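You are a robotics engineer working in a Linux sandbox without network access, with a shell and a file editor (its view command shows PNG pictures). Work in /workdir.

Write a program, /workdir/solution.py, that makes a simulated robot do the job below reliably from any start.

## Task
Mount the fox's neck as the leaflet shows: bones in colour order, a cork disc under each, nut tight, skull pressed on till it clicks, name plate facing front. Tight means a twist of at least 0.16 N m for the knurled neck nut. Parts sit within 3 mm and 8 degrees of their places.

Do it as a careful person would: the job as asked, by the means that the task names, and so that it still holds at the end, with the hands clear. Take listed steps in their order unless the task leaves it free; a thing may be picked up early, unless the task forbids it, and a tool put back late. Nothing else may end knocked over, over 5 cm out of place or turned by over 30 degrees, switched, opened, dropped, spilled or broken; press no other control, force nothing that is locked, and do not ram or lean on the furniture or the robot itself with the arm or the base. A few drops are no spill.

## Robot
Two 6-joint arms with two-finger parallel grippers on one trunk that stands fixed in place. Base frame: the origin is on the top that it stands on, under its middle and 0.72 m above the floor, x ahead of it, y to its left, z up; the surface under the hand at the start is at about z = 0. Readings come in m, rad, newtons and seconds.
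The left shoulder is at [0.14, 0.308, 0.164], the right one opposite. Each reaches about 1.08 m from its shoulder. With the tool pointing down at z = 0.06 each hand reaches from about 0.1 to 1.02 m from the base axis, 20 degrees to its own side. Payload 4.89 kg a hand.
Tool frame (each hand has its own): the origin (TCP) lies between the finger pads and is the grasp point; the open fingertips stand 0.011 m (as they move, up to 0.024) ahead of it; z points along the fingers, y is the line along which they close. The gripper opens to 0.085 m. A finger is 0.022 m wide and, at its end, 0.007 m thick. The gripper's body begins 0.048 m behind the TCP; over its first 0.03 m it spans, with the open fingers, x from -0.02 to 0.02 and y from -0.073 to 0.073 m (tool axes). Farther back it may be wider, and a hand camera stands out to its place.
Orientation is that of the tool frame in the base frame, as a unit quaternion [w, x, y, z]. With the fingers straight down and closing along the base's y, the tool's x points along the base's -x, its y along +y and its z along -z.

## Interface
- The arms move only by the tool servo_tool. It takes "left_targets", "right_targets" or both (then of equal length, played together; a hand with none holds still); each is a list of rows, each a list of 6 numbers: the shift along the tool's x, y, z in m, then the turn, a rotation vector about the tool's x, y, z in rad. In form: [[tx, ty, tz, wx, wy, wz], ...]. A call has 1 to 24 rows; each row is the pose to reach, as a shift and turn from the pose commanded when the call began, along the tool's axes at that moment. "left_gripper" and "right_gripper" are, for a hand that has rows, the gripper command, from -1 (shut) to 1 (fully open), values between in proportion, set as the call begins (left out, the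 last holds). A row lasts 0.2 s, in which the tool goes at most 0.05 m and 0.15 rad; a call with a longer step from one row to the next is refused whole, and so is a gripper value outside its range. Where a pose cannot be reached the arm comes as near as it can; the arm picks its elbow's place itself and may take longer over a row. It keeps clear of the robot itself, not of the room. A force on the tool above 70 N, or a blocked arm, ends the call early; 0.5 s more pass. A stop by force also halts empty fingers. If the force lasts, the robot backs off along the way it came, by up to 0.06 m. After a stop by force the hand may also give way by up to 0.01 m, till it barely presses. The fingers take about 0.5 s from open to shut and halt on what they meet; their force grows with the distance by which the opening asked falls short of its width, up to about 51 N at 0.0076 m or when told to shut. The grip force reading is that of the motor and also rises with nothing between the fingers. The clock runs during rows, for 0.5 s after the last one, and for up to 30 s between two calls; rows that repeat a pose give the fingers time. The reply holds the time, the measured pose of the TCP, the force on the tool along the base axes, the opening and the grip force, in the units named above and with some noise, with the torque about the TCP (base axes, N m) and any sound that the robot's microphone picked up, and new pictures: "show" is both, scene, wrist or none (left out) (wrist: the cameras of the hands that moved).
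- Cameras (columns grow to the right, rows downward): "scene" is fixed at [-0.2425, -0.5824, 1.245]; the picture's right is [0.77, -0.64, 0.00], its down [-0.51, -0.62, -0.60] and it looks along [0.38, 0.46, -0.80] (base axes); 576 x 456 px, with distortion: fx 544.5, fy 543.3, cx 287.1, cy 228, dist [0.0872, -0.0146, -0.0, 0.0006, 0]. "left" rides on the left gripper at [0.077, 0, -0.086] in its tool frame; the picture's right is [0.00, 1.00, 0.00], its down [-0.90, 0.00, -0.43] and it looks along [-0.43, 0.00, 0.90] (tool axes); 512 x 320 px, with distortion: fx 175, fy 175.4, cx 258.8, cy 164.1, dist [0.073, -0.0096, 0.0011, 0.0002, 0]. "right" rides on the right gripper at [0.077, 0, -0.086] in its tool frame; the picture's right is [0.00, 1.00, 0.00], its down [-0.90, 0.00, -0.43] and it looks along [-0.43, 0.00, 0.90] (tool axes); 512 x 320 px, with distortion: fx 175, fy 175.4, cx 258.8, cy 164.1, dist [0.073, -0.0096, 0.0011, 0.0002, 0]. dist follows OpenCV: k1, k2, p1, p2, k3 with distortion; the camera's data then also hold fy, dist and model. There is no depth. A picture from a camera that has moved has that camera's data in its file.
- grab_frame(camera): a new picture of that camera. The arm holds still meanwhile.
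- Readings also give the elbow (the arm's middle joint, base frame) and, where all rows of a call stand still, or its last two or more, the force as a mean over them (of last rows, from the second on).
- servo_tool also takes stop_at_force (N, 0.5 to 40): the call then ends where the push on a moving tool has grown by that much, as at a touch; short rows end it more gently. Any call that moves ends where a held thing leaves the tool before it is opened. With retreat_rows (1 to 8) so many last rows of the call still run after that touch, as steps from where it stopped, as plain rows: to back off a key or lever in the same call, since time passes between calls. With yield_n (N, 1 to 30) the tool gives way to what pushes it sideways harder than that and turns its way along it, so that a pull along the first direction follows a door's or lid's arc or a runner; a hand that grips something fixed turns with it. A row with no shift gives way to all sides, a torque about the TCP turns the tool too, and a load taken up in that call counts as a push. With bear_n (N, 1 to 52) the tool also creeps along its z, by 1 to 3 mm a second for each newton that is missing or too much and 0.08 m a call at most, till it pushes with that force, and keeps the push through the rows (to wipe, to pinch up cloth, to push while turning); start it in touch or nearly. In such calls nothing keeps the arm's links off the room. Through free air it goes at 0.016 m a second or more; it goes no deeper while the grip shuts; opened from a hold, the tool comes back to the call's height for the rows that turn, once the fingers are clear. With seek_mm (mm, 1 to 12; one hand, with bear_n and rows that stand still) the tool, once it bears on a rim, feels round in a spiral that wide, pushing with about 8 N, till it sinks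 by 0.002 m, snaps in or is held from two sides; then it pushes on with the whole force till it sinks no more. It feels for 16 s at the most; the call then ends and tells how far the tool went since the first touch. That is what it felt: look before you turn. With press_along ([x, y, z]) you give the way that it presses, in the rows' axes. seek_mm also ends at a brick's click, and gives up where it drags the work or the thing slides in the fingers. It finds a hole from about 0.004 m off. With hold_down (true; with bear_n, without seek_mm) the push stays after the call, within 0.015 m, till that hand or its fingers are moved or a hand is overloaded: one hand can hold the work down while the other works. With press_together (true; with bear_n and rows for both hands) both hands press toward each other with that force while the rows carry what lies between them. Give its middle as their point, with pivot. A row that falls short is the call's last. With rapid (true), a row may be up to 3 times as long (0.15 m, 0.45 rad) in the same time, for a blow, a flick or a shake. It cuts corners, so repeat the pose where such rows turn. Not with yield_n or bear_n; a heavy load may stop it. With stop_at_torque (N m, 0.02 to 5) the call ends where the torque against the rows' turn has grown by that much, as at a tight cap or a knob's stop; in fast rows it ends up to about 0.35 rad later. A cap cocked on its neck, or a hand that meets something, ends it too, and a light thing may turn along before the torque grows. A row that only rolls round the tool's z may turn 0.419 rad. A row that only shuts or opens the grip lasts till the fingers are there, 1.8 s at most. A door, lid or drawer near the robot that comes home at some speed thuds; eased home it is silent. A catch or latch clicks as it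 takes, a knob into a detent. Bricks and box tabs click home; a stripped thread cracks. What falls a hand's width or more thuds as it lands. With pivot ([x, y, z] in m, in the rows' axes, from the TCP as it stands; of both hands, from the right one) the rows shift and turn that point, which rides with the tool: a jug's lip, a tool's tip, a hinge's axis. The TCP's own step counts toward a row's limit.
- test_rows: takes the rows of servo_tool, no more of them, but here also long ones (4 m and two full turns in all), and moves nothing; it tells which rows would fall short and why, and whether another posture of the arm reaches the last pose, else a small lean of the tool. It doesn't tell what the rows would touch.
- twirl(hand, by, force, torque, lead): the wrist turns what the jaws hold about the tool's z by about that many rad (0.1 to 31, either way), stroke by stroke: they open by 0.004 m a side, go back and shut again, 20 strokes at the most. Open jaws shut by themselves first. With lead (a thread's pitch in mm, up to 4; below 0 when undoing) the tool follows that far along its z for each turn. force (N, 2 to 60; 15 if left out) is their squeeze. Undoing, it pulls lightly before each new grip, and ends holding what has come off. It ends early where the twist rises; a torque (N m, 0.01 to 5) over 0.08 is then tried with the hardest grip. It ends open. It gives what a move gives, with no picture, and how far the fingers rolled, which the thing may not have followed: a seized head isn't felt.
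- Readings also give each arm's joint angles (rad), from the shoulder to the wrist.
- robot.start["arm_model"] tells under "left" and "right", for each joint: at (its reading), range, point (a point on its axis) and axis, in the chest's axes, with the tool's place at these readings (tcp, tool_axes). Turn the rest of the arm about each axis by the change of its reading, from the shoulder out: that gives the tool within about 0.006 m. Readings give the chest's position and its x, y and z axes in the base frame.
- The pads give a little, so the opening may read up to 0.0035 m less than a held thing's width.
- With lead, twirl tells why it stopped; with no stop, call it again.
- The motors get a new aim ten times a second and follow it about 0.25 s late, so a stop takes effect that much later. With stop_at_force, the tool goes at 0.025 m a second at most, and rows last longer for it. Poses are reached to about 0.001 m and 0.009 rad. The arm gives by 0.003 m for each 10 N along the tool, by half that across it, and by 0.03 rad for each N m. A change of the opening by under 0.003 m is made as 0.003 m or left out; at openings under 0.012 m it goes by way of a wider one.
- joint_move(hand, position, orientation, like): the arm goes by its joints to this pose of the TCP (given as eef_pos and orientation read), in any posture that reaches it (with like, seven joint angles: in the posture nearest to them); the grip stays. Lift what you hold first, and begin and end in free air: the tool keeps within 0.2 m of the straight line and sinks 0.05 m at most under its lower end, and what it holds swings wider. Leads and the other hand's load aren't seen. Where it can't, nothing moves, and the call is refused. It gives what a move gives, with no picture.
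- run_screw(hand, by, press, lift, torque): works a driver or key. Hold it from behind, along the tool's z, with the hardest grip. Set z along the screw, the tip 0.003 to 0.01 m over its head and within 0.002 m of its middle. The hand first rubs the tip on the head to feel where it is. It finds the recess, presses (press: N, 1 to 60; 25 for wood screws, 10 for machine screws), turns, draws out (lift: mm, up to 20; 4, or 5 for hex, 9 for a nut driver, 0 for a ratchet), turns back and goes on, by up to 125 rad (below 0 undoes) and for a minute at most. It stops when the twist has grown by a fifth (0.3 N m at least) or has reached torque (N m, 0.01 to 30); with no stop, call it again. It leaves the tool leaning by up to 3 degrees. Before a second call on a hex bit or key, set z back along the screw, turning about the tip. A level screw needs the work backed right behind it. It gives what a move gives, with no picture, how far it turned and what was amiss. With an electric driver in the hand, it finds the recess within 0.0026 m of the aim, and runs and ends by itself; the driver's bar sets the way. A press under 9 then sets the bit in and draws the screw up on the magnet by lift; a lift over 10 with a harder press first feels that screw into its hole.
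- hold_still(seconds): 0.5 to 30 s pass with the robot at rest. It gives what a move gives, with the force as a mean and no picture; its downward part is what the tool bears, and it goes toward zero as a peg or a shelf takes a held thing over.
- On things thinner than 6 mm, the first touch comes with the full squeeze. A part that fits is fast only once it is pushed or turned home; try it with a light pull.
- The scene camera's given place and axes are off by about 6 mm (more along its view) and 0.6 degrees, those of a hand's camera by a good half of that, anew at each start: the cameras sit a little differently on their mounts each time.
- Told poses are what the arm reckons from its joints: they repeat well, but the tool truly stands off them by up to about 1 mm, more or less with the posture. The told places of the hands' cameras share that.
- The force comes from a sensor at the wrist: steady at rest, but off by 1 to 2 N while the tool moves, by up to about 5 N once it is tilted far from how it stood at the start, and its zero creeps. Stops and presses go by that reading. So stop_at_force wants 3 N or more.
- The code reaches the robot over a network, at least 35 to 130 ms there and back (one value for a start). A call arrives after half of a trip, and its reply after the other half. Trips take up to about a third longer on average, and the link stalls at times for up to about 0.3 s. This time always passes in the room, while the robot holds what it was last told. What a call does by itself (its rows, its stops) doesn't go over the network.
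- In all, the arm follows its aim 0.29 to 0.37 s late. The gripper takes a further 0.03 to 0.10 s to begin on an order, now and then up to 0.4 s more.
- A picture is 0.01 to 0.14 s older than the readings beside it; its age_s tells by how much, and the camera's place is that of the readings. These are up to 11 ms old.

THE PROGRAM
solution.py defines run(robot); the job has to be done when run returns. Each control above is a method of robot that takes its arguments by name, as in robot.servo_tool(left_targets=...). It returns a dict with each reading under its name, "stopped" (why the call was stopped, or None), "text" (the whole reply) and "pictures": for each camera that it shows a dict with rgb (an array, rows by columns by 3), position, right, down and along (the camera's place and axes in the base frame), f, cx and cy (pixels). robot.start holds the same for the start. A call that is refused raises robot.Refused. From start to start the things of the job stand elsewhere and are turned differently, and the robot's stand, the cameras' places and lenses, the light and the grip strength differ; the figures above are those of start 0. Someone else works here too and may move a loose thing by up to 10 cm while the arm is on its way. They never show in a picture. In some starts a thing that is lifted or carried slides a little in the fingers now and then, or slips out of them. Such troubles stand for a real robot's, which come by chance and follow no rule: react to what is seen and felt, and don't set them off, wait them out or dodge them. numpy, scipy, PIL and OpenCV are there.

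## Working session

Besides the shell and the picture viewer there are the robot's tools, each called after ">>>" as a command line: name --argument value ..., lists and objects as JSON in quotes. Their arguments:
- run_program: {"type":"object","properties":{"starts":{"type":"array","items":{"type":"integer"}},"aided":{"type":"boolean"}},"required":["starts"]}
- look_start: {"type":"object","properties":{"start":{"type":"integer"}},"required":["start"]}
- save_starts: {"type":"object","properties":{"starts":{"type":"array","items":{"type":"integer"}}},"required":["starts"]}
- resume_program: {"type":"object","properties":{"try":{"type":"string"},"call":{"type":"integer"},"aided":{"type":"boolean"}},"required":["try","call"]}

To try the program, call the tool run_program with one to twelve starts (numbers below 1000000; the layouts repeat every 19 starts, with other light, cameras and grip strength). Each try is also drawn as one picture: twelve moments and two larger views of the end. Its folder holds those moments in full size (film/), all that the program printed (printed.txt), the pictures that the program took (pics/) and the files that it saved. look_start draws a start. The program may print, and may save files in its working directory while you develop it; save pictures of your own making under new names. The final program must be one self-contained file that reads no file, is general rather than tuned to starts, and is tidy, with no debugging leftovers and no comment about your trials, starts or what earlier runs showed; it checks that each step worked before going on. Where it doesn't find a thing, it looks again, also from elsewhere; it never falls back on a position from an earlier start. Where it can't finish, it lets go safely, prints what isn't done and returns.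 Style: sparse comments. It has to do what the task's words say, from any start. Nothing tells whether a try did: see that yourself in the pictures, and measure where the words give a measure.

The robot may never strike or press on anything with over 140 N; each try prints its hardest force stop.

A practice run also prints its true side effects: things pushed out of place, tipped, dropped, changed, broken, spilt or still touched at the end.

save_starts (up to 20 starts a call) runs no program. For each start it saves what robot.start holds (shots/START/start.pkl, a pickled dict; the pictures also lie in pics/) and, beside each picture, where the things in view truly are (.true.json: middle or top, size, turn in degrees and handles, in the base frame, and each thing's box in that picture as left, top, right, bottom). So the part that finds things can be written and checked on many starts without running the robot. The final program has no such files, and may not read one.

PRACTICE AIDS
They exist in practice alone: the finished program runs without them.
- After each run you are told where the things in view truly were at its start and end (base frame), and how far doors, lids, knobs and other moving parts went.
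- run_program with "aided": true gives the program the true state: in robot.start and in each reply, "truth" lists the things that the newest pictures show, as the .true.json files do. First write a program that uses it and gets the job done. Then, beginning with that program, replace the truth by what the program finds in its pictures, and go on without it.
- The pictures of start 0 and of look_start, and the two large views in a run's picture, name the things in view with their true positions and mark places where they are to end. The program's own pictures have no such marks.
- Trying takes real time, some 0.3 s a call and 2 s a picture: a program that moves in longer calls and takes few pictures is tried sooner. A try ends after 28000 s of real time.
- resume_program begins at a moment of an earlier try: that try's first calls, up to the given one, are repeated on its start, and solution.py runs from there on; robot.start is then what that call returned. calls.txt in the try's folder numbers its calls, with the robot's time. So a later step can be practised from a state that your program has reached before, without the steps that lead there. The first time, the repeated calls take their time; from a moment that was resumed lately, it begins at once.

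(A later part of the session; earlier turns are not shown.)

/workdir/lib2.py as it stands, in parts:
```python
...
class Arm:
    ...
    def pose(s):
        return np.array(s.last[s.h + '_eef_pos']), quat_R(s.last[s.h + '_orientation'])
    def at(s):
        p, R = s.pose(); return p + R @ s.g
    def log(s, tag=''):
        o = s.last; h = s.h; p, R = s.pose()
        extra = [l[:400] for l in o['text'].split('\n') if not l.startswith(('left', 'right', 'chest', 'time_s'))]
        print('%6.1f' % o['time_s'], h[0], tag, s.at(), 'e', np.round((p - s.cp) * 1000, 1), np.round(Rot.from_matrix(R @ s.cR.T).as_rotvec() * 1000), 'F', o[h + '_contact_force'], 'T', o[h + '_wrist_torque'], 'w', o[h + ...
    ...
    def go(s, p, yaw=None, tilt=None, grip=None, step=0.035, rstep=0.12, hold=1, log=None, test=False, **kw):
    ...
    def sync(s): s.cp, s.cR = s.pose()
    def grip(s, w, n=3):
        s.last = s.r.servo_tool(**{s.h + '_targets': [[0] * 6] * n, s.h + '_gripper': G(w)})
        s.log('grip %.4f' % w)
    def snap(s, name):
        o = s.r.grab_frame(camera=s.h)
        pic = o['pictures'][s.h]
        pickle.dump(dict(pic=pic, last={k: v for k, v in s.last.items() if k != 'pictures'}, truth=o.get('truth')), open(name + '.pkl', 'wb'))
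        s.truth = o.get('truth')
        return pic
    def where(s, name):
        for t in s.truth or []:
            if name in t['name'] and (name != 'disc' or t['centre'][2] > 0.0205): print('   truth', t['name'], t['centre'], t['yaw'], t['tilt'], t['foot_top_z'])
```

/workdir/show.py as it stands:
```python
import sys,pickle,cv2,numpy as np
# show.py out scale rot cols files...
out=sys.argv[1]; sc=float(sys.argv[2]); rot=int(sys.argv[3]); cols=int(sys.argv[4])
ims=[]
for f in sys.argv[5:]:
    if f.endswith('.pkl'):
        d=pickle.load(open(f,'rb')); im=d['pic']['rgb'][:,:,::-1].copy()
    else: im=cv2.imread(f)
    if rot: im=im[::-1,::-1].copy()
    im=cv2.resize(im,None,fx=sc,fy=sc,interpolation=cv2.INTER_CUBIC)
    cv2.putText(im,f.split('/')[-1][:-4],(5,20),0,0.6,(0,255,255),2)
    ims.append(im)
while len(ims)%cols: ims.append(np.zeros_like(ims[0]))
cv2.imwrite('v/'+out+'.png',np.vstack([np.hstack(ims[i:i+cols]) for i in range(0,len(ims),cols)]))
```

View /workdir/v/a.png

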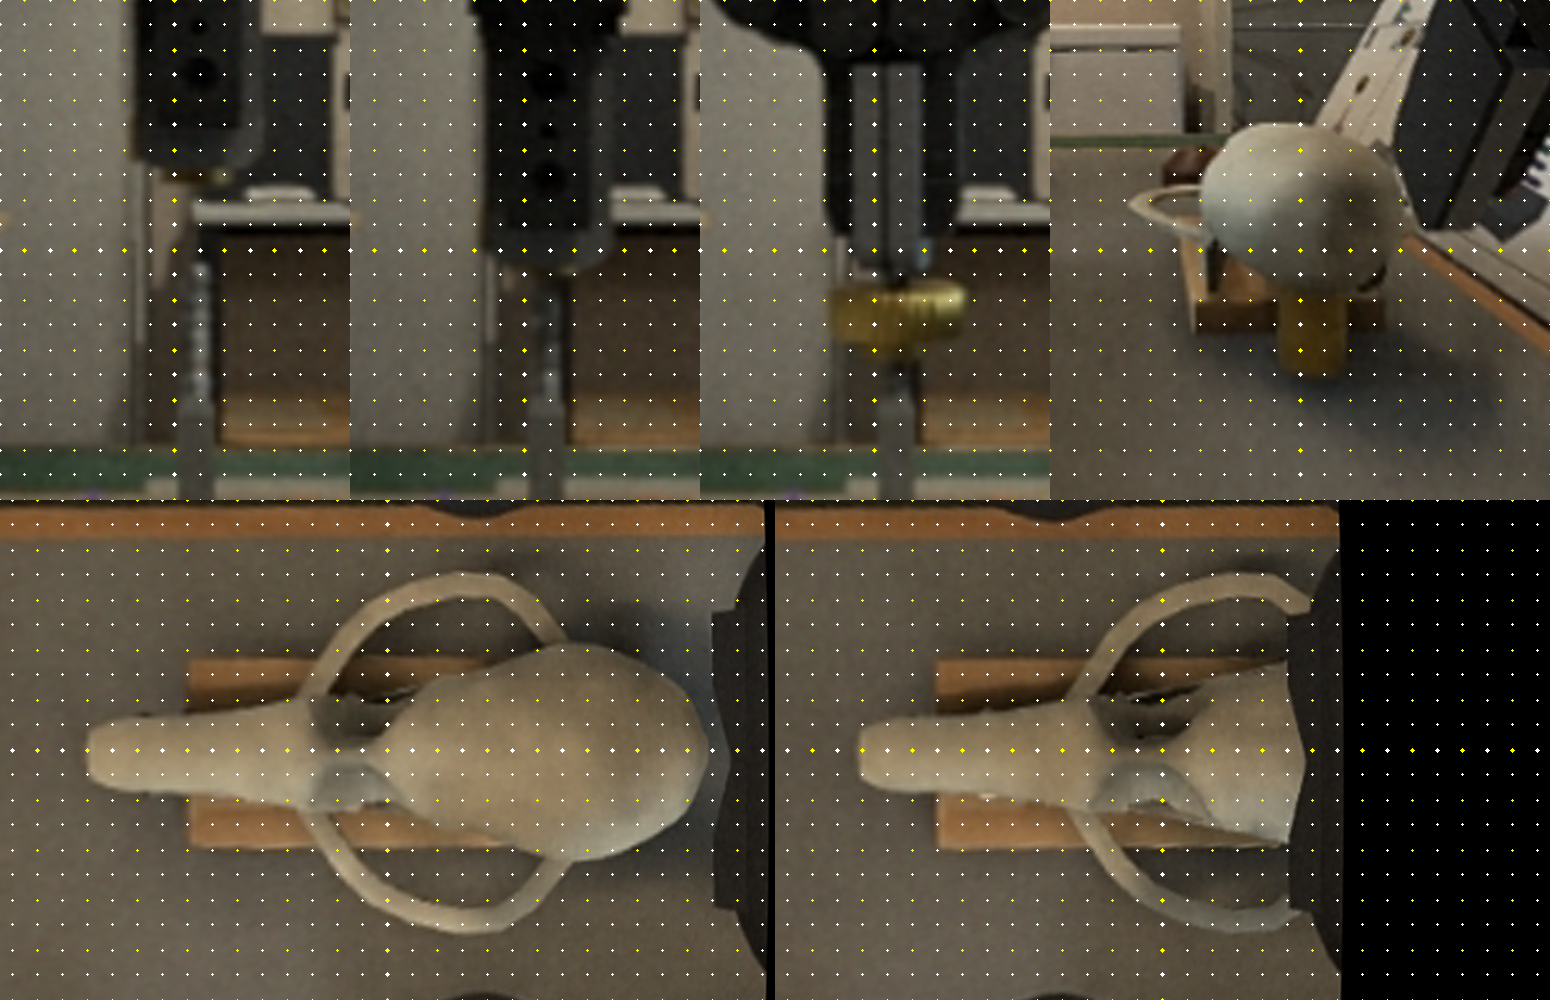

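View /workdir/v/b.png

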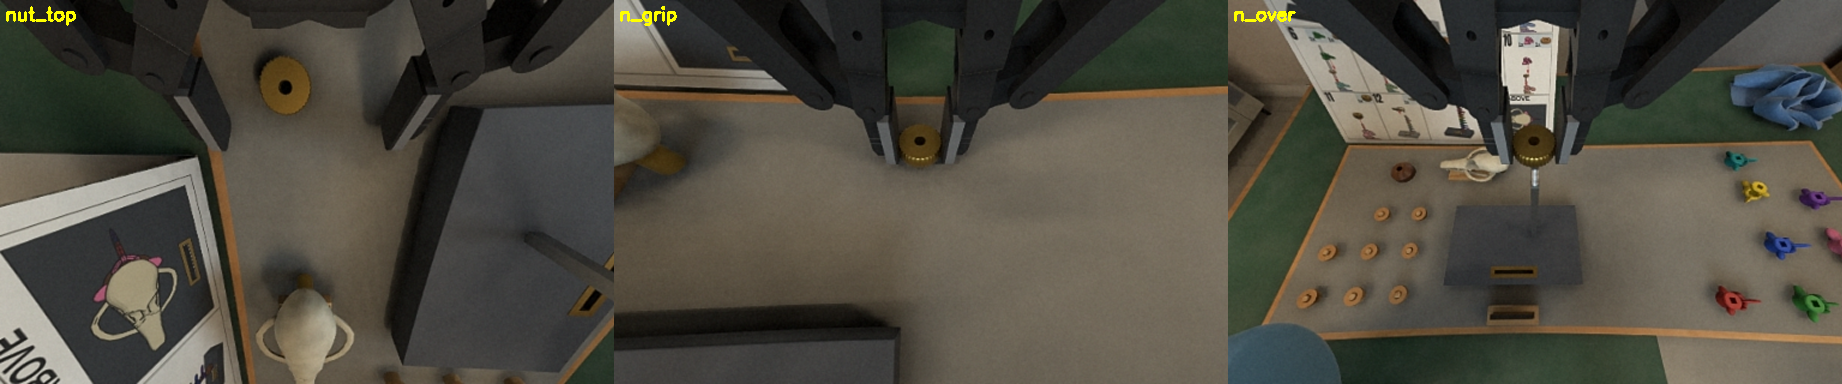

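```bash
cd /workdir; python3 - <<'EOF'
s=open('lib2.py').read()
s=s.replace("""    def grip(s""","""    def resync(s):
        s.sync(); y = s.cR[:, 1]; s.yaw = np.arctan2(-y[0], y[1])
    def grip(s""")
open('lib2.py','w').write(s)
EOF
cat > body.py <<'EOF'
CAM = np.array([0.077, 0, -0.086])
def run(robot):
    L, R = Arm(robot, 'left'), Arm(robot, 'right')
    T = 0.87
    def rod(z): return np.array([0.30, 0.08, z])
    def look(A, c, yaw, tilt, name):
        g = A.g; A.g = CAM; A.go(c, yaw, tilt, test=True); A.snap(name); A.g = g
    R.go([0.44, 0, 0.1], 0, 0, grip=0.04)
    R.go([0.44, 0, 0.0365], log='at', stop_at_force=5, step=0.005)
    R.grip(0.021); R.snap('n_grip'); R.where('nut')
    R.go([0.44, 0, 0.29]); R.go(rod(0.285), log='over'); R.snap('n_over'); R.where('nut')
    L.go([0.35, 0.4, 0.3])
    look(L, [0.30, 0.26, 0.26], -1.57, -0.95, 'n_obs')
    R.go(rod(0.245), log='touch', stop_at_force=4, step=0.003); L.snap('n_touch'); L.where('nut')
    if R.at()[2] > 0.262:
        R.last = robot.servo_tool(right_targets=[[0] * 6] * 3, bear_n=6, seek_mm=2); R.resync(); R.log('seek'); R.snap('n_seek'); R.where('nut')
        R.go(R.at() - [0, 0, 0.02], log='touch', stop_at_force=4, step=0.003); R.snap('n_touch2'); R.where('nut')
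    for k in range(4):
        R.last = robot.twirl(hand='right', by=6.28, force=15, lead=1.0, torque=0.2); R.resync(); R.log('twirl yaw %.2f' % R.yaw); R.snap('n_tw%d' % k); R.where('nut'); R.where('plinth')
    L.snap('n_end')
    R.grip(0.05)
    p, Q = R.pose(); R.go(p + [0, 0, 0.05]); R.snap('n_done')
    R.go([0.35, -0.2, 0.3], 0)
    look(R, [0.32, -0.2, 0.22], 1.57, -0.95, 'x2')
    L.go([0.35, 0.3, 0.35])
    L.go([0.42, 0.25, 0.33], -1.57, 0)
    L.go([0.43, 0.145, 0.12], grip=0.07, test=True); L.snap('s_above')
    L.go([0.43, 0.145, 0.052], log='at', stop_at_force=5, step=0.005); L.snap('s_pre')
    L.grip(0.0); L.snap('s_grip'); L.where('skull')
    L.go([0.43, 0.145, 0.33], log='up'); L.where('skull')
    L.go([0.36, 0.06, 0.33])
    look(R, [0.36, -0.12, 0.22], 1.57, -1.2, 's_under0')
    L.go([0.36, 0.06, 0.33], 0.0); R.snap('s_under1')
    look(R, [0.36, -0.13, 0.28], 1.57, -0.9, 's_side')
    look(R, [0.32, -0.2, 0.22], 1.57, -0.95, 'x3')
    L.go([0.36, 0.06, 0.33], -1.57)
    L.go([0.43, 0.145, 0.33]); L.go([0.43, 0.145, 0.07]); L.go([0.43, 0.145, 0.051], log='back', stop_at_force=5, step=0.005); L.grip(0.07)
    L.go([0.43, 0.145, 0.3]); L.go([0.35, 0.3, 0.3], 0)
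    R.go([0.30, -0.1, 0.3], 0, 0)
    R.go([0.30, -0.02, 0.045], grip=0.0, hold=3)
    R.go([0.30, 0.02, 0.045], log='push plinth', stop_at_force=25, step=0.003); R.snap('push'); R.where('plinth')
    R.go([0.30, -0.02, 0.045]); R.go([0.3, -0.05, 0.2])
EOF
cat lib2.py body.py > solution.py
```

```text
(no output)
```

>>> run_program --starts '[8]' --aided true

```text
start 8: the program ran to its end; ended at 212 s after 64 calls; force stops 0; side effects: none; picture: runs/008_start8/film.png
truly, at the start (base frame, m): slate plinth middle [0.29, 0.11, 0.126], turned -90.0 degrees; wooden collar middle [0.425, 0.326, 0.018], turned 5.0 degrees; purple neck bone middle [0.367, -0.401, 0.018], turned -90.0 degrees; blue neck bone middle [0.291, -0.308, 0.018], turned -90.0 degrees; teal neck bone middle [0.443, -0.305, 0.018], turned -90.0 degrees; green neck bone middle [0.215, -0.303, 0.018], turned -90.0 degrees; yellow neck bone middle [0.376, -0.292, 0.018], turned 135.0 degrees; cork disc middle [0.28, 0.395, 0.02], turned -90.0 degrees; orange neck bone middle [0.215, -0.389, 0.018], turned -90.0 degrees; cork disc middle [0.34, 0.275, 0.02], turned -90.0 degrees; red neck bone middle [0.215, -0.206, 0.018], turned -90.0 degrees; cork disc middle [0.34, 0.335, 0.02], turned -90.0 degrees; pink neck bone middle [0.291, -0.386, 0.018], turned -90.0 degrees; knurled neck nut middle [0.44, 0.0, 0.016], turned -90.0 degrees; vixen skull middle [0.43, 0.187, 0.035], turned -90.0 degrees; fox neck leaflet middle [0.595, 0.25, 0.133], turned -90.0 degrees
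truly, at the end (base frame, m): slate plinth middle [0.289, 0.129, 0.126], turned -89.0 degrees; wooden collar middle [0.425, 0.326, 0.018], turned 5.0 degrees; cork disc middle [0.22, 0.275, 0.02], turned -90.0 degrees; purple neck bone middle [0.367, -0.4, 0.018], turned -90.0 degrees; blue neck bone middle [0.291, -0.308, 0.018], turned -90.0 degrees; teal neck bone middle [0.443, -0.305, 0.018], turned -90.0 degrees; cork disc middle [0.28, 0.275, 0.02], turned -90.0 degrees; green neck bone middle [0.215, -0.303, 0.018], turned -90.0 degrees; cork disc middle [0.28, 0.335, 0.02], turned -90.0 degrees; yellow neck bone middle [0.376, -0.292, 0.018], turned 135.0 degrees; cork disc middle [0.28, 0.395, 0.02], turned -90.0 degrees; orange neck bone middle [0.215, -0.389, 0.018], turned -90.0 degrees; cork disc middle [0.34, 0.275, 0.02], turned -90.0 degrees; red neck bone middle [0.215, -0.205, 0.018], turned -90.0 degrees; cork disc middle [0.34, 0.335, 0.02], turned -90.0 degrees; pink neck bone middle [0.291, -0.385, 0.018], turned -90.0 degrees
 0. ] [0. 0. 0.] F [-0.3, -0.8, 0.6] T [-0.02, -0.02, -0.01] w 0.026 19.3 ["stopped in row 14 (right hand): the force on the tool changed by as much as was asked; the commanded pose now lies on the row's line, as far along as the tool got"]
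  52.2 r twirl yaw 0.01 [0.3001 0.0796 0.2507] e [0. 0. 0.] [0. 0. 0.] F [0.7, 0.6, 0.1] T [-0.08, 0.1, 0.0] w 0.0389 0.1 ['fingers rolled: 6.283', 'strokes: 4']
   truth slate plinth [0.29, 0.11, 0.126] -90.0 0 [0.009, 0.242]
  80.9 r twirl yaw 0.01 [0.3    0.0794 0.2495] e [0. 0. 0.] [0. 0. 0.] F [-0.3, 0.4, -0.3] T [-0.07, -0.04, -0.02] w 0.0389 0.1 ['fingers rolled: 6.283', 'strokes: 4']
   truth slate plinth [0.29, 0.11, 0.126] -90.0 0 [0.009, 0.242]
 110.1 r twirl yaw 0.01 [0.3003 0.0796 0.2484] e [0. 0. 0.] [0. 0. 0.] F [0.0, 0.4, -0.5] T [-0.07, 0.0, -0.01] w 0.0389 0.0 ['fingers rolled: 6.283', 'strokes: 4']
   truth slate plinth [0.29, 0.11, 0.126] -90.0 0 [0.009, 0.242]
 141.3 r twirl yaw 0.02 [0.3    0.0797 0.2469] e [0. 0. 0.] [0. 0. 0.] F [0.1, -0.1, 0.2] T [-0.03, 0.03, -0.02] w 0.0384 0.0 ['fingers rolled: 6.283', 'strokes: 4']
   truth slate plinth [0.29, 0.11, 0.126] -90.0 0 [0.009, 0.242]
 143.2 r grip 0.0500 [0.3    0.0797 0.2469] e [0. 0. 0.] [0. 0. 0.] F [-0.2, 0.1, 0.2] T [-0.05, -0.01, -0.02] w 0.0504 0.1 []
 163.4 l at [0.431  0.1448 0.053 ] e [ 1.  -0.2  1. ] [-1. -4. -1.] F [0.1, -0.1, 0.4] T [0.01, 0.0, 0.0] w 0.0703 0.1 []
 165.2 l grip 0.0000 [0.4309 0.1448 0.0532] e [ 0.9 -0.2  1.2] [-1. -4. -1.] F [0.4, 0.1, 0.3] T [-0.02, 0.03, -0.01] w 0.042 45.9 []
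   truth vixen skull [0.432, 0.191, 0.035] -92.0 1 [0.012, 0.058]
 167.9 l up [0.4295 0.1455 0.331 ] e [-0.5  0.5  1. ] [-1. -4. -1.] F [-0.2, -0.4, -0.8] T [0.02, -0.04, -0.01] w 0.042 46.1 []
   truth vixen skull [0.432, 0.191, 0.035] -92.0 1 [0.012, 0.058]
 189.5 l STOP back [0.4304 0.1456 0.0531] e [0.4 0.6 0. ] [ 3. -3.  2.] F [-0.4, -0.1, 0.1] T [0.03, -0.06, 0.01] w 0.042 45.5 ["stopped in row 5 (left hand): the force on the tool changed by as much as was asked; the commanded pose now lies on the row's line, as far along as the tool got"]
 191.1 l grip 0.0700 [0.4304 0.1456 0.053 ] e [ 0.4  0.6 -0.1] [ 4. -1.  2.] F [-0.2, -0.2, 0.2] T [0.02, -0.04, 0.0] w 0.0703 0.0 []
 208.5 r push plinth [0.3009 0.0156 0.0451] e [ 0.9 -4.4  0.1] [-8.  0. -6.] F [0.7, -16.9, 2.4] T [-0.17, -0.01, -0.12] w 0.0 37.0 []
   truth slate plinth [0.289, 0.128, 0.126] -89.0 0 [0.009, 0.242]
   truth case plinth [0.174, 0.0, -0.311] -90.0 0 [-0.404, -0.218]
```

```bash
cd /workdir; D=runs/008_start8; cat $D/printed.txt | cut -c1-420 | head -24; python3 show.py a 1.2 1 3 $D/n_end.pkl $D/s_pre.pkl $D/s_grip.pkl $D/s_under0.pkl $D/s_under1.pkl $D/s_side.pkl
```

```text
   6.0 r at [0.4403 0.0001 0.0361] e [ 0.3  0.1 -0.4] [0. 0. 0.] F [-0.4, 0.8, -0.3] T [-0.12, -0.07, 0.0] w 0.04 0.1 []
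   7.6 r grip 0.0210 [0.4403 0.0002 0.0361] e [ 0.3  0.2 -0.4] [0. 0. 0.] F [-0.1, 0.8, -0.2] T [-0.09, -0.03, -0.01] w 0.026 18.5 []
   truth knurled neck nut [0.44, 0.001, 0.016] -90.0 0 [0.009, 0.022]
  12.3 r over [0.2999 0.0803 0.2845] e [-0.1  0.3 -0.5] [0. 0. 0.] F [0.0, -0.7, -1.3] T [0.1, 0.0, -0.01] w 0.026 18.6 []
  22.5 r STOP touch [0.3003 0.0796 0.2523] e [ 0.3 -0.4  0. ] [0. 0. 0.] F [-0.3, -0.8, 0.6] T [-0.02, -0.02, -0.01] w 0.026 19.3 ["stopped in row 14 (right hand): the force on the tool changed by as much as was asked; the commanded pose now lies on the row's line, as far along as the tool got"]
  52.2 r twirl yaw 0.01 [0.3001 0.0796 0.2507] e [0. 0. 0.] [0. 0. 0.] F [0.7, 0.6, 0.1] T [-0.08, 0.1, 0.0] w 0.0389 0.1 ['fingers rolled: 6.283', 'strokes: 4']
   truth slate plinth [0.29, 0.11, 0.126] -90.0 0 [0.009, 0.242]
  80.9 r twirl yaw 0.01 [0.3    0.0794 0.2495] e [0. 0. 0.] [0. 0. 0.] F [-0.3, 0.4, -0.3] T [-0.07, -0.04, -0.02] w 0.0389 0.1 ['fingers rolled: 6.283', 'strokes: 4']
   truth slate plinth [0.29, 0.11, 0.126] -90.0 0 [0.009, 0.242]
 110.1 r twirl yaw 0.01 [0.3003 0.0796 0.2484] e [0. 0. 0.] [0. 0. 0.] F [0.0, 0.4, -0.5] T [-0.07, 0.0, -0.01] w 0.0389 0.0 ['fingers rolled: 6.283', 'strokes: 4']
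   truth slate plinth [0.29, 0.11, 0.126] -90.0 0 [0.009, 0.242]
 141.3 r twirl yaw 0.02 [0.3    0.0797 0.2469] e [0. 0. 0.] [0. 0. 0.] F [0.1, -0.1, 0.2] T [-0.03, 0.03, -0.02] w 0.0384 0.0 ['fingers rolled: 6.283', 'strokes: 4']
   truth slate plinth [0.29, 0.11, 0.126] -90.0 0 [0.009, 0.242]
 143.2 r grip 0.0500 [0.3    0.0797 0.2469] e [0. 0. 0.] [0. 0. 0.] F [-0.2, 0.1, 0.2] T [-0.05, -0.01, -0.02] w 0.0504 0.1 []
 163.4 l at [0.431  0.1448 0.053 ] e [ 1.  -0.2  1. ] [-1. -4. -1.] F [0.1, -0.1, 0.4] T [0.01, 0.0, 0.0] w 0.0703 0.1 []
 165.2 l grip 0.0000 [0.4309 0.1448 0.0532] e [ 0.9 -0.2  1.2] [-1. -4. -1.] F [0.4, 0.1, 0.3] T [-0.02, 0.03, -0.01] w 0.042 45.9 []
   truth vixen skull [0.432, 0.191, 0.035] -92.0 1 [0.012, 0.058]
 167.9 l up [0.4295 0.1455 0.331 ] e [-0.5  0.5  1. ] [-1. -4. -1.] F [-0.2, -0.4, -0.8] T [0.02, -0.04, -0.01] w 0.042 46.1 []
   truth vixen skull [0.432, 0.191, 0.035] -92.0 1 [0.012, 0.058]
 189.5 l STOP back [0.4304 0.1456 0.0531] e [0.4 0.6 0. ] [ 3. -3.  2.] F [-0.4, -0.1, 0.1] T [0.03, -0.06, 0.01] w 0.042 45.5 ["stopped in row 5 (left hand): the force on the tool changed by as much as was asked; the commanded pose now lies on the row's line, as far along as the tool got"]
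 191.1 l grip 0.0700 [0.4304 0.1456 0.053 ] e [ 0.4  0.6 -0.1] [ 4. -1.  2.] F [-0.2, -0.2, 0.2] T [0.02, -0.04, 0.0] w 0.0703 0.0 []
 208.5 r push plinth [0.3009 0.0156 0.0451] e [ 0.9 -4.4  0.1] [-8.  0. -6.] F [0.7, -16.9, 2.4] T [-0.17, -0.01, -0.12] w 0.0 37.0 []
   truth slate plinth [0.289, 0.128, 0.126] -89.0 0 [0.009, 0.242]
   truth case plinth [0.174, 0.0, -0.311] -90.0 0 [-0.404, -0.218]
```

```bash
cd /workdir && ls && cat lib2.py && cat geo.py && cat body.py && cat show.py && cat kin.py
```

```text
body.py
geo.py
kin.py
lib0.py
lib1.py
lib2.py
pics
runs
shots
show.py
solution.py
start0
v
import numpy as np, cv2, pickle
from scipy.spatial.transform import Rotation as Rot

def quat_R(q):
    return Rot.from_quat([q[1], q[2], q[3], q[0]]).as_matrix()
DOWN = np.diag([-1., 1., -1.])
def rz(a): return Rot.from_rotvec([0, 0, a]).as_matrix()
def ry(a): return Rot.from_rotvec([0, a, 0]).as_matrix()
def rx(a): return Rot.from_rotvec([a, 0, 0]).as_matrix()
def down(yaw=0., pitch=0.): return rz(yaw) @ ry(pitch) @ DOWN
np.set_printoptions(precision=4, suppress=True, linewidth=150)
def tip(w): return 0.011 + np.sqrt(0.0575 ** 2 - (w / 2 - 0.0056) ** 2) - 0.044
def G(w): return float(np.clip(w / 0.085 * 2 - 1, -1, 1))
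class Arm:
    def __init__(s, robot, h):
        s.r = robot; s.h = h; s.last = robot.start
        s.cp, s.cR = s.pose(); s.yaw = 0.; s.tilt = 0.; s.g = np.zeros(3)
    def pose(s):
        return np.array(s.last[s.h + '_eef_pos']), quat_R(s.last[s.h + '_orientation'])
    def at(s):
        p, R = s.pose(); return p + R @ s.g
    def log(s, tag=''):
        o = s.last; h = s.h; p, R = s.pose()
        extra = [l[:400] for l in o['text'].split('\n') if not l.startswith(('left', 'right', 'chest', 'time_s'))]
        print('%6.1f' % o['time_s'], h[0], tag, s.at(), 'e', np.round((p - s.cp) * 1000, 1), np.round(Rot.from_matrix(R @ s.cR.T).as_rotvec() * 1000), 'F', o[h + '_contact_force'], 'T', o[h + '_wrist_torque'], 'w', o[h + '_gripper_width'], o[h + '_grip_force'], extra)
    def rows(s, poses):
        return [list(np.r_[s.cR.T @ (p - s.cp), Rot.from_matrix(s.cR.T @ R).as_rotvec()]) for p, R in poses]
    def go(s, p, yaw=None, tilt=None, grip=None, step=0.035, rstep=0.12, hold=1, log=None, test=False, **kw):
        a = np.r_[s.cp + s.cR @ s.g, s.yaw, s.tilt]
        b = np.r_[p, s.yaw if yaw is None else yaw, s.tilt if tilt is None else tilt]
        n = max(1, int(np.ceil(max(np.linalg.norm((b - a)[:3]) / step, np.linalg.norm((b - a)[3:]) / rstep))))
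        st = [a + (b - a) * min(1, (i + 1) / n) for i in range(n + hold)]
        while st:
            part, st = st[:24], st[24:]
            poses = [(x[:3] - down(x[3], x[4]) @ s.g, down(x[3], x[4])) for x in part]
            arg = {s.h + '_targets': s.rows(poses)}
            if test:
                t = s.r.test_rows(**arg)['text']
                if 'every row' not in t: print('TEST', p, yaw, tilt, t[:200]); return False
            if grip is not None: arg[s.h + '_gripper'] = G(grip)
            s.last = s.r.servo_tool(**arg, **kw)
            p0 = s.cp
            s.cp, s.cR = poses[-1]; s.yaw, s.tilt = part[-1][3:]
            if s.last['stopped']:
                if "row's line" in s.last['stopped']:
                    d = s.cp - p0; s.cp = p0 + d * np.dot(s.pose()[0] - p0, d) / np.dot(d, d)
                else: s.sync()
                s.log('STOP %s' % log); return False
        if log: s.log(log)
        return True
    def sync(s): s.cp, s.cR = s.pose()
    def resync(s):
        s.sync(); y = s.cR[:, 1]; s.yaw = np.arctan2(-y[0], y[1])
    def grip(s, w, n=3):
        s.last = s.r.servo_tool(**{s.h + '_targets': [[0] * 6] * n, s.h + '_gripper': G(w)})
        s.log('grip %.4f' % w)
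    def snap(s, name):
        o = s.r.grab_frame(camera=s.h)
        pic = o['pictures'][s.h]
        pickle.dump(dict(pic=pic, last={k: v for k, v in s.last.items() if k != 'pictures'}, truth=o.get('truth')), open(name + '.pkl', 'wb'))
        s.truth = o.get('truth')
        return pic
    def where(s, name):
        for t in s.truth or []:
            if name in t['name'] and (name != 'disc' or t['centre'][2] > 0.0205): print('   truth', t['name'], t['centre'], t['yaw'], t['tilt'], t['foot_top_z'])
import numpy as np, cv2, pickle
from scipy.spatial.transform import Rotation as Rot
from lib0 import *
class Cam:
    def __init__(s, pic):
        s.rgb = pic['rgb']; s.p = np.array(pic['position'], float)
        R = np.array([pic['right'], pic['down'], pic['along']], float).T
        u, _, v = np.linalg.svd(R); s.R = u @ v
        s.K = np.array([[pic['f'], 0, pic['cx']], [0, pic['fy'], pic['cy']], [0, 0, 1.]]); s.d = np.array(pic['dist'], float)
    def proj(s, P):
        P = np.asarray(P, float); q = (P - s.p) @ s.R
        x, y = q[..., 0] / q[..., 2], q[..., 1] / q[..., 2]
        k1, k2, p1, p2, k3 = s.d; r2 = x * x + y * y; g = 1 + r2 * (k1 + r2 * (k2 + r2 * k3))
        return np.stack([s.K[0, 0] * (x * g + 2 * p1 * x * y + p2 * (r2 + 2 * x * x)) + s.K[0, 2], s.K[1, 1] * (y * g + p1 * (r2 + 2 * y * y) + 2 * p2 * x * y) + s.K[1, 2]], -1)
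    def ray(s, uv):
        n = cv2.undistortPointsIter(np.array(uv, float).reshape(-1, 1, 2), s.K, s.d, None, None, (3, 50, 1e-9)).reshape(-1, 2)
        d = np.c_[n, np.ones(len(n))] @ s.R.T
        return d / np.linalg.norm(d, axis=1)[:, None]
    def onplane(s, uv, v, ax=2):
        d = s.ray(uv); return s.p + d * ((v - s.p[ax]) / d[:, ax])[:, None]
    def ortho(s, o, ex, ey, w, h, res):
        a = (np.arange(int(w / res)) - (int(w / res) - 1) / 2) * res; b = (np.arange(int(h / res)) - (int(h / res) - 1) / 2) * res
        P = np.array(o) + a[None, :, None] * np.array(ex) + b[:, None, None] * np.array(ey)
        uv = s.proj(P).astype(np.float32)
        return cv2.remap(s.rgb, uv[..., 0], uv[..., 1], cv2.INTER_CUBIC)
def load(f):
    return Cam(pickle.load(open(f, 'rb'))['pic'])
def grid(im, res, step=0.005, col=(255, 255, 255)):
    im = im.copy(); h, w = im.shape[:2]; n = step / res
    for i in range(-int(w / 2 / n), int(w / 2 / n) + 1):
        for j in range(-int(h / 2 / n), int(h / 2 / n) + 1):
            c = (int(round((w - 1) / 2 + i * n)), int(round((h - 1) / 2 + j * n)))
            cv2.circle(im, c, 2 if (i == 0 or j == 0) else 1, (255, 255, 0) if i % 2 == 0 and j % 2 == 0 else col, -1)
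    return im
def save(name, im): cv2.imwrite('v/' + name + '.png', np.ascontiguousarray(im[:, :, ::-1]))
def tri(cams, uvs):
    A = np.zeros((3, 3)); b = np.zeros(3)
    for c, uv in zip(cams, uvs):
        d = c.ray(uv)[0]; M = np.eye(3) - np.outer(d, d); A += M; b += M @ c.p
    return np.linalg.solve(A, b)
CAM = np.array([0.077, 0, -0.086])
def run(robot):
    L, R = Arm(robot, 'left'), Arm(robot, 'right')
    T = 0.87
    def rod(z): return np.array([0.30, 0.08, z])
    def look(A, c, yaw, tilt, name):
        g = A.g; A.g = CAM; A.go(c, yaw, tilt, test=True); A.snap(name); A.g = g
    R.go([0.44, 0, 0.1], 0, 0, grip=0.04)
    R.go([0.44, 0, 0.0365], log='at', stop_at_force=5, step=0.005)
    R.grip(0.021); R.snap('n_grip'); R.where('nut')
    R.go([0.44, 0, 0.29]); R.go(rod(0.285), log='over'); R.snap('n_over'); R.where('nut')
    L.go([0.35, 0.4, 0.3])
    look(L, [0.30, 0.26, 0.26], -1.57, -0.95, 'n_obs')
    R.go(rod(0.245), log='touch', stop_at_force=4, step=0.003); L.snap('n_touch'); L.where('nut')
    if R.at()[2] > 0.262:
        R.last = robot.servo_tool(right_targets=[[0] * 6] * 3, bear_n=6, seek_mm=2); R.resync(); R.log('seek'); R.snap('n_seek'); R.where('nut')
        R.go(R.at() - [0, 0, 0.02], log='touch', stop_at_force=4, step=0.003); R.snap('n_touch2'); R.where('nut')
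    for k in range(4):
        R.last = robot.twirl(hand='right', by=6.28, force=15, lead=1.0, torque=0.2); R.resync(); R.log('twirl yaw %.2f' % R.yaw); R.snap('n_tw%d' % k); R.where('nut'); R.where('plinth')
    L.snap('n_end')
    R.grip(0.05)
    p, Q = R.pose(); R.go(p + [0, 0, 0.05]); R.snap('n_done')
    R.go([0.35, -0.2, 0.3], 0)
    look(R, [0.32, -0.2, 0.22], 1.57, -0.95, 'x2')
    L.go([0.35, 0.3, 0.35])
    L.go([0.42, 0.25, 0.33], -1.57, 0)
    L.go([0.43, 0.145, 0.12], grip=0.07, test=True); L.snap('s_above')
    L.go([0.43, 0.145, 0.052], log='at', stop_at_force=5, step=0.005); L.snap('s_pre')
    L.grip(0.0); L.snap('s_grip'); L.where('skull')
    L.go([0.43, 0.145, 0.33], log='up'); L.where('skull')
    L.go([0.36, 0.06, 0.33])
    look(R, [0.36, -0.12, 0.22], 1.57, -1.2, 's_under0')
    L.go([0.36, 0.06, 0.33], 0.0); R.snap('s_under1')
    look(R, [0.36, -0.13, 0.28], 1.57, -0.9, 's_side')
    look(R, [0.32, -0.2, 0.22], 1.57, -0.95, 'x3')
    L.go([0.36, 0.06, 0.33], -1.57)
    L.go([0.43, 0.145, 0.33]); L.go([0.43, 0.145, 0.07]); L.go([0.43, 0.145, 0.051], log='back', stop_at_force=5, step=0.005); L.grip(0.07)
    L.go([0.43, 0.145, 0.3]); L.go([0.35, 0.3, 0.3], 0)
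    R.go([0.30, -0.1, 0.3], 0, 0)
    R.go([0.30, -0.02, 0.045], grip=0.0, hold=3)
    R.go([0.30, 0.02, 0.045], log='push plinth', stop_at_force=25, step=0.003); R.snap('push'); R.where('plinth')
    R.go([0.30, -0.02, 0.045]); R.go([0.3, -0.05, 0.2])
import sys,pickle,cv2,numpy as np
# show.py out scale rot cols files...
out=sys.argv[1]; sc=float(sys.argv[2]); rot=int(sys.argv[3]); cols=int(sys.argv[4])
ims=[]
for f in sys.argv[5:]:
    if f.endswith('.pkl'):
        d=pickle.load(open(f,'rb')); im=d['pic']['rgb'][:,:,::-1].copy()
    else: im=cv2.imread(f)
    if rot: im=im[::-1,::-1].copy()
    im=cv2.resize(im,None,fx=sc,fy=sc,interpolation=cv2.INTER_CUBIC)
    cv2.putText(im,f.split('/')[-1][:-4],(5,20),0,0.6,(0,255,255),2)
    ims.append(im)
while len(ims)%cols: ims.append(np.zeros_like(ims[0]))
cv2.imwrite('v/'+out+'.png',np.vstack([np.hstack(ims[i:i+cols]) for i in range(0,len(ims),cols)]))
import numpy as np, pickle
from lib0 import *
AM = pickle.load(open('shots/0/start.pkl','rb'))['arm_model']
J=[0,1,3,4,5,6]
def fk(h,q,full=False):
    m=AM[h]; R=np.eye(3); t=np.array([0,0,0.164]); pts=[]; axs=[]
    for k,j in enumerate(J):
        a=np.array(m['axis'][j]); a=a/np.linalg.norm(a); p=np.array(m['point'][j])
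        pts.append(R@p+t); axs.append(R@a)
        Q=Rot.from_rotvec(a*(q[k]-m['at'][j])).as_matrix()
        t=t+R@(p-Q@p); R=R@Q
    P=R@np.array(m['tcp'])+t; T=R@np.array(m['tool_axes']).T
    return (P,T,np.array(pts),np.array(axs)) if full else (P,T)
def ik(h,p,R,q0=None):
    m=AM[h]; q=np.array([m['at'][j] for j in J]) if q0 is None else np.array(q0)
    P0,T0=fk(h,q); w=Rot.from_matrix(R@T0.T).as_rotvec()
    for f in list(np.linspace(0,1,15))+[1]*8:
        pt=P0+(p-P0)*f; Rt=Rot.from_rotvec(w*f).as_matrix()@T0
        for _ in range(2):
            P,T,pts,axs=fk(h,q,True)
            e=np.r_[pt-P,Rot.from_matrix(Rt@T.T).as_rotvec()]
            Jm=np.vstack([np.cross(axs,P-pts).T,axs.T])
            q=q+np.clip(np.linalg.solve(Jm.T@Jm+1e-5*np.eye(6),Jm.T@e),-.3,.3)
    lo,hi=np.array([m['range'][j] for j in J]).T
    return q,np.linalg.norm(e),min((q-lo).min(),(hi-q).min())
```

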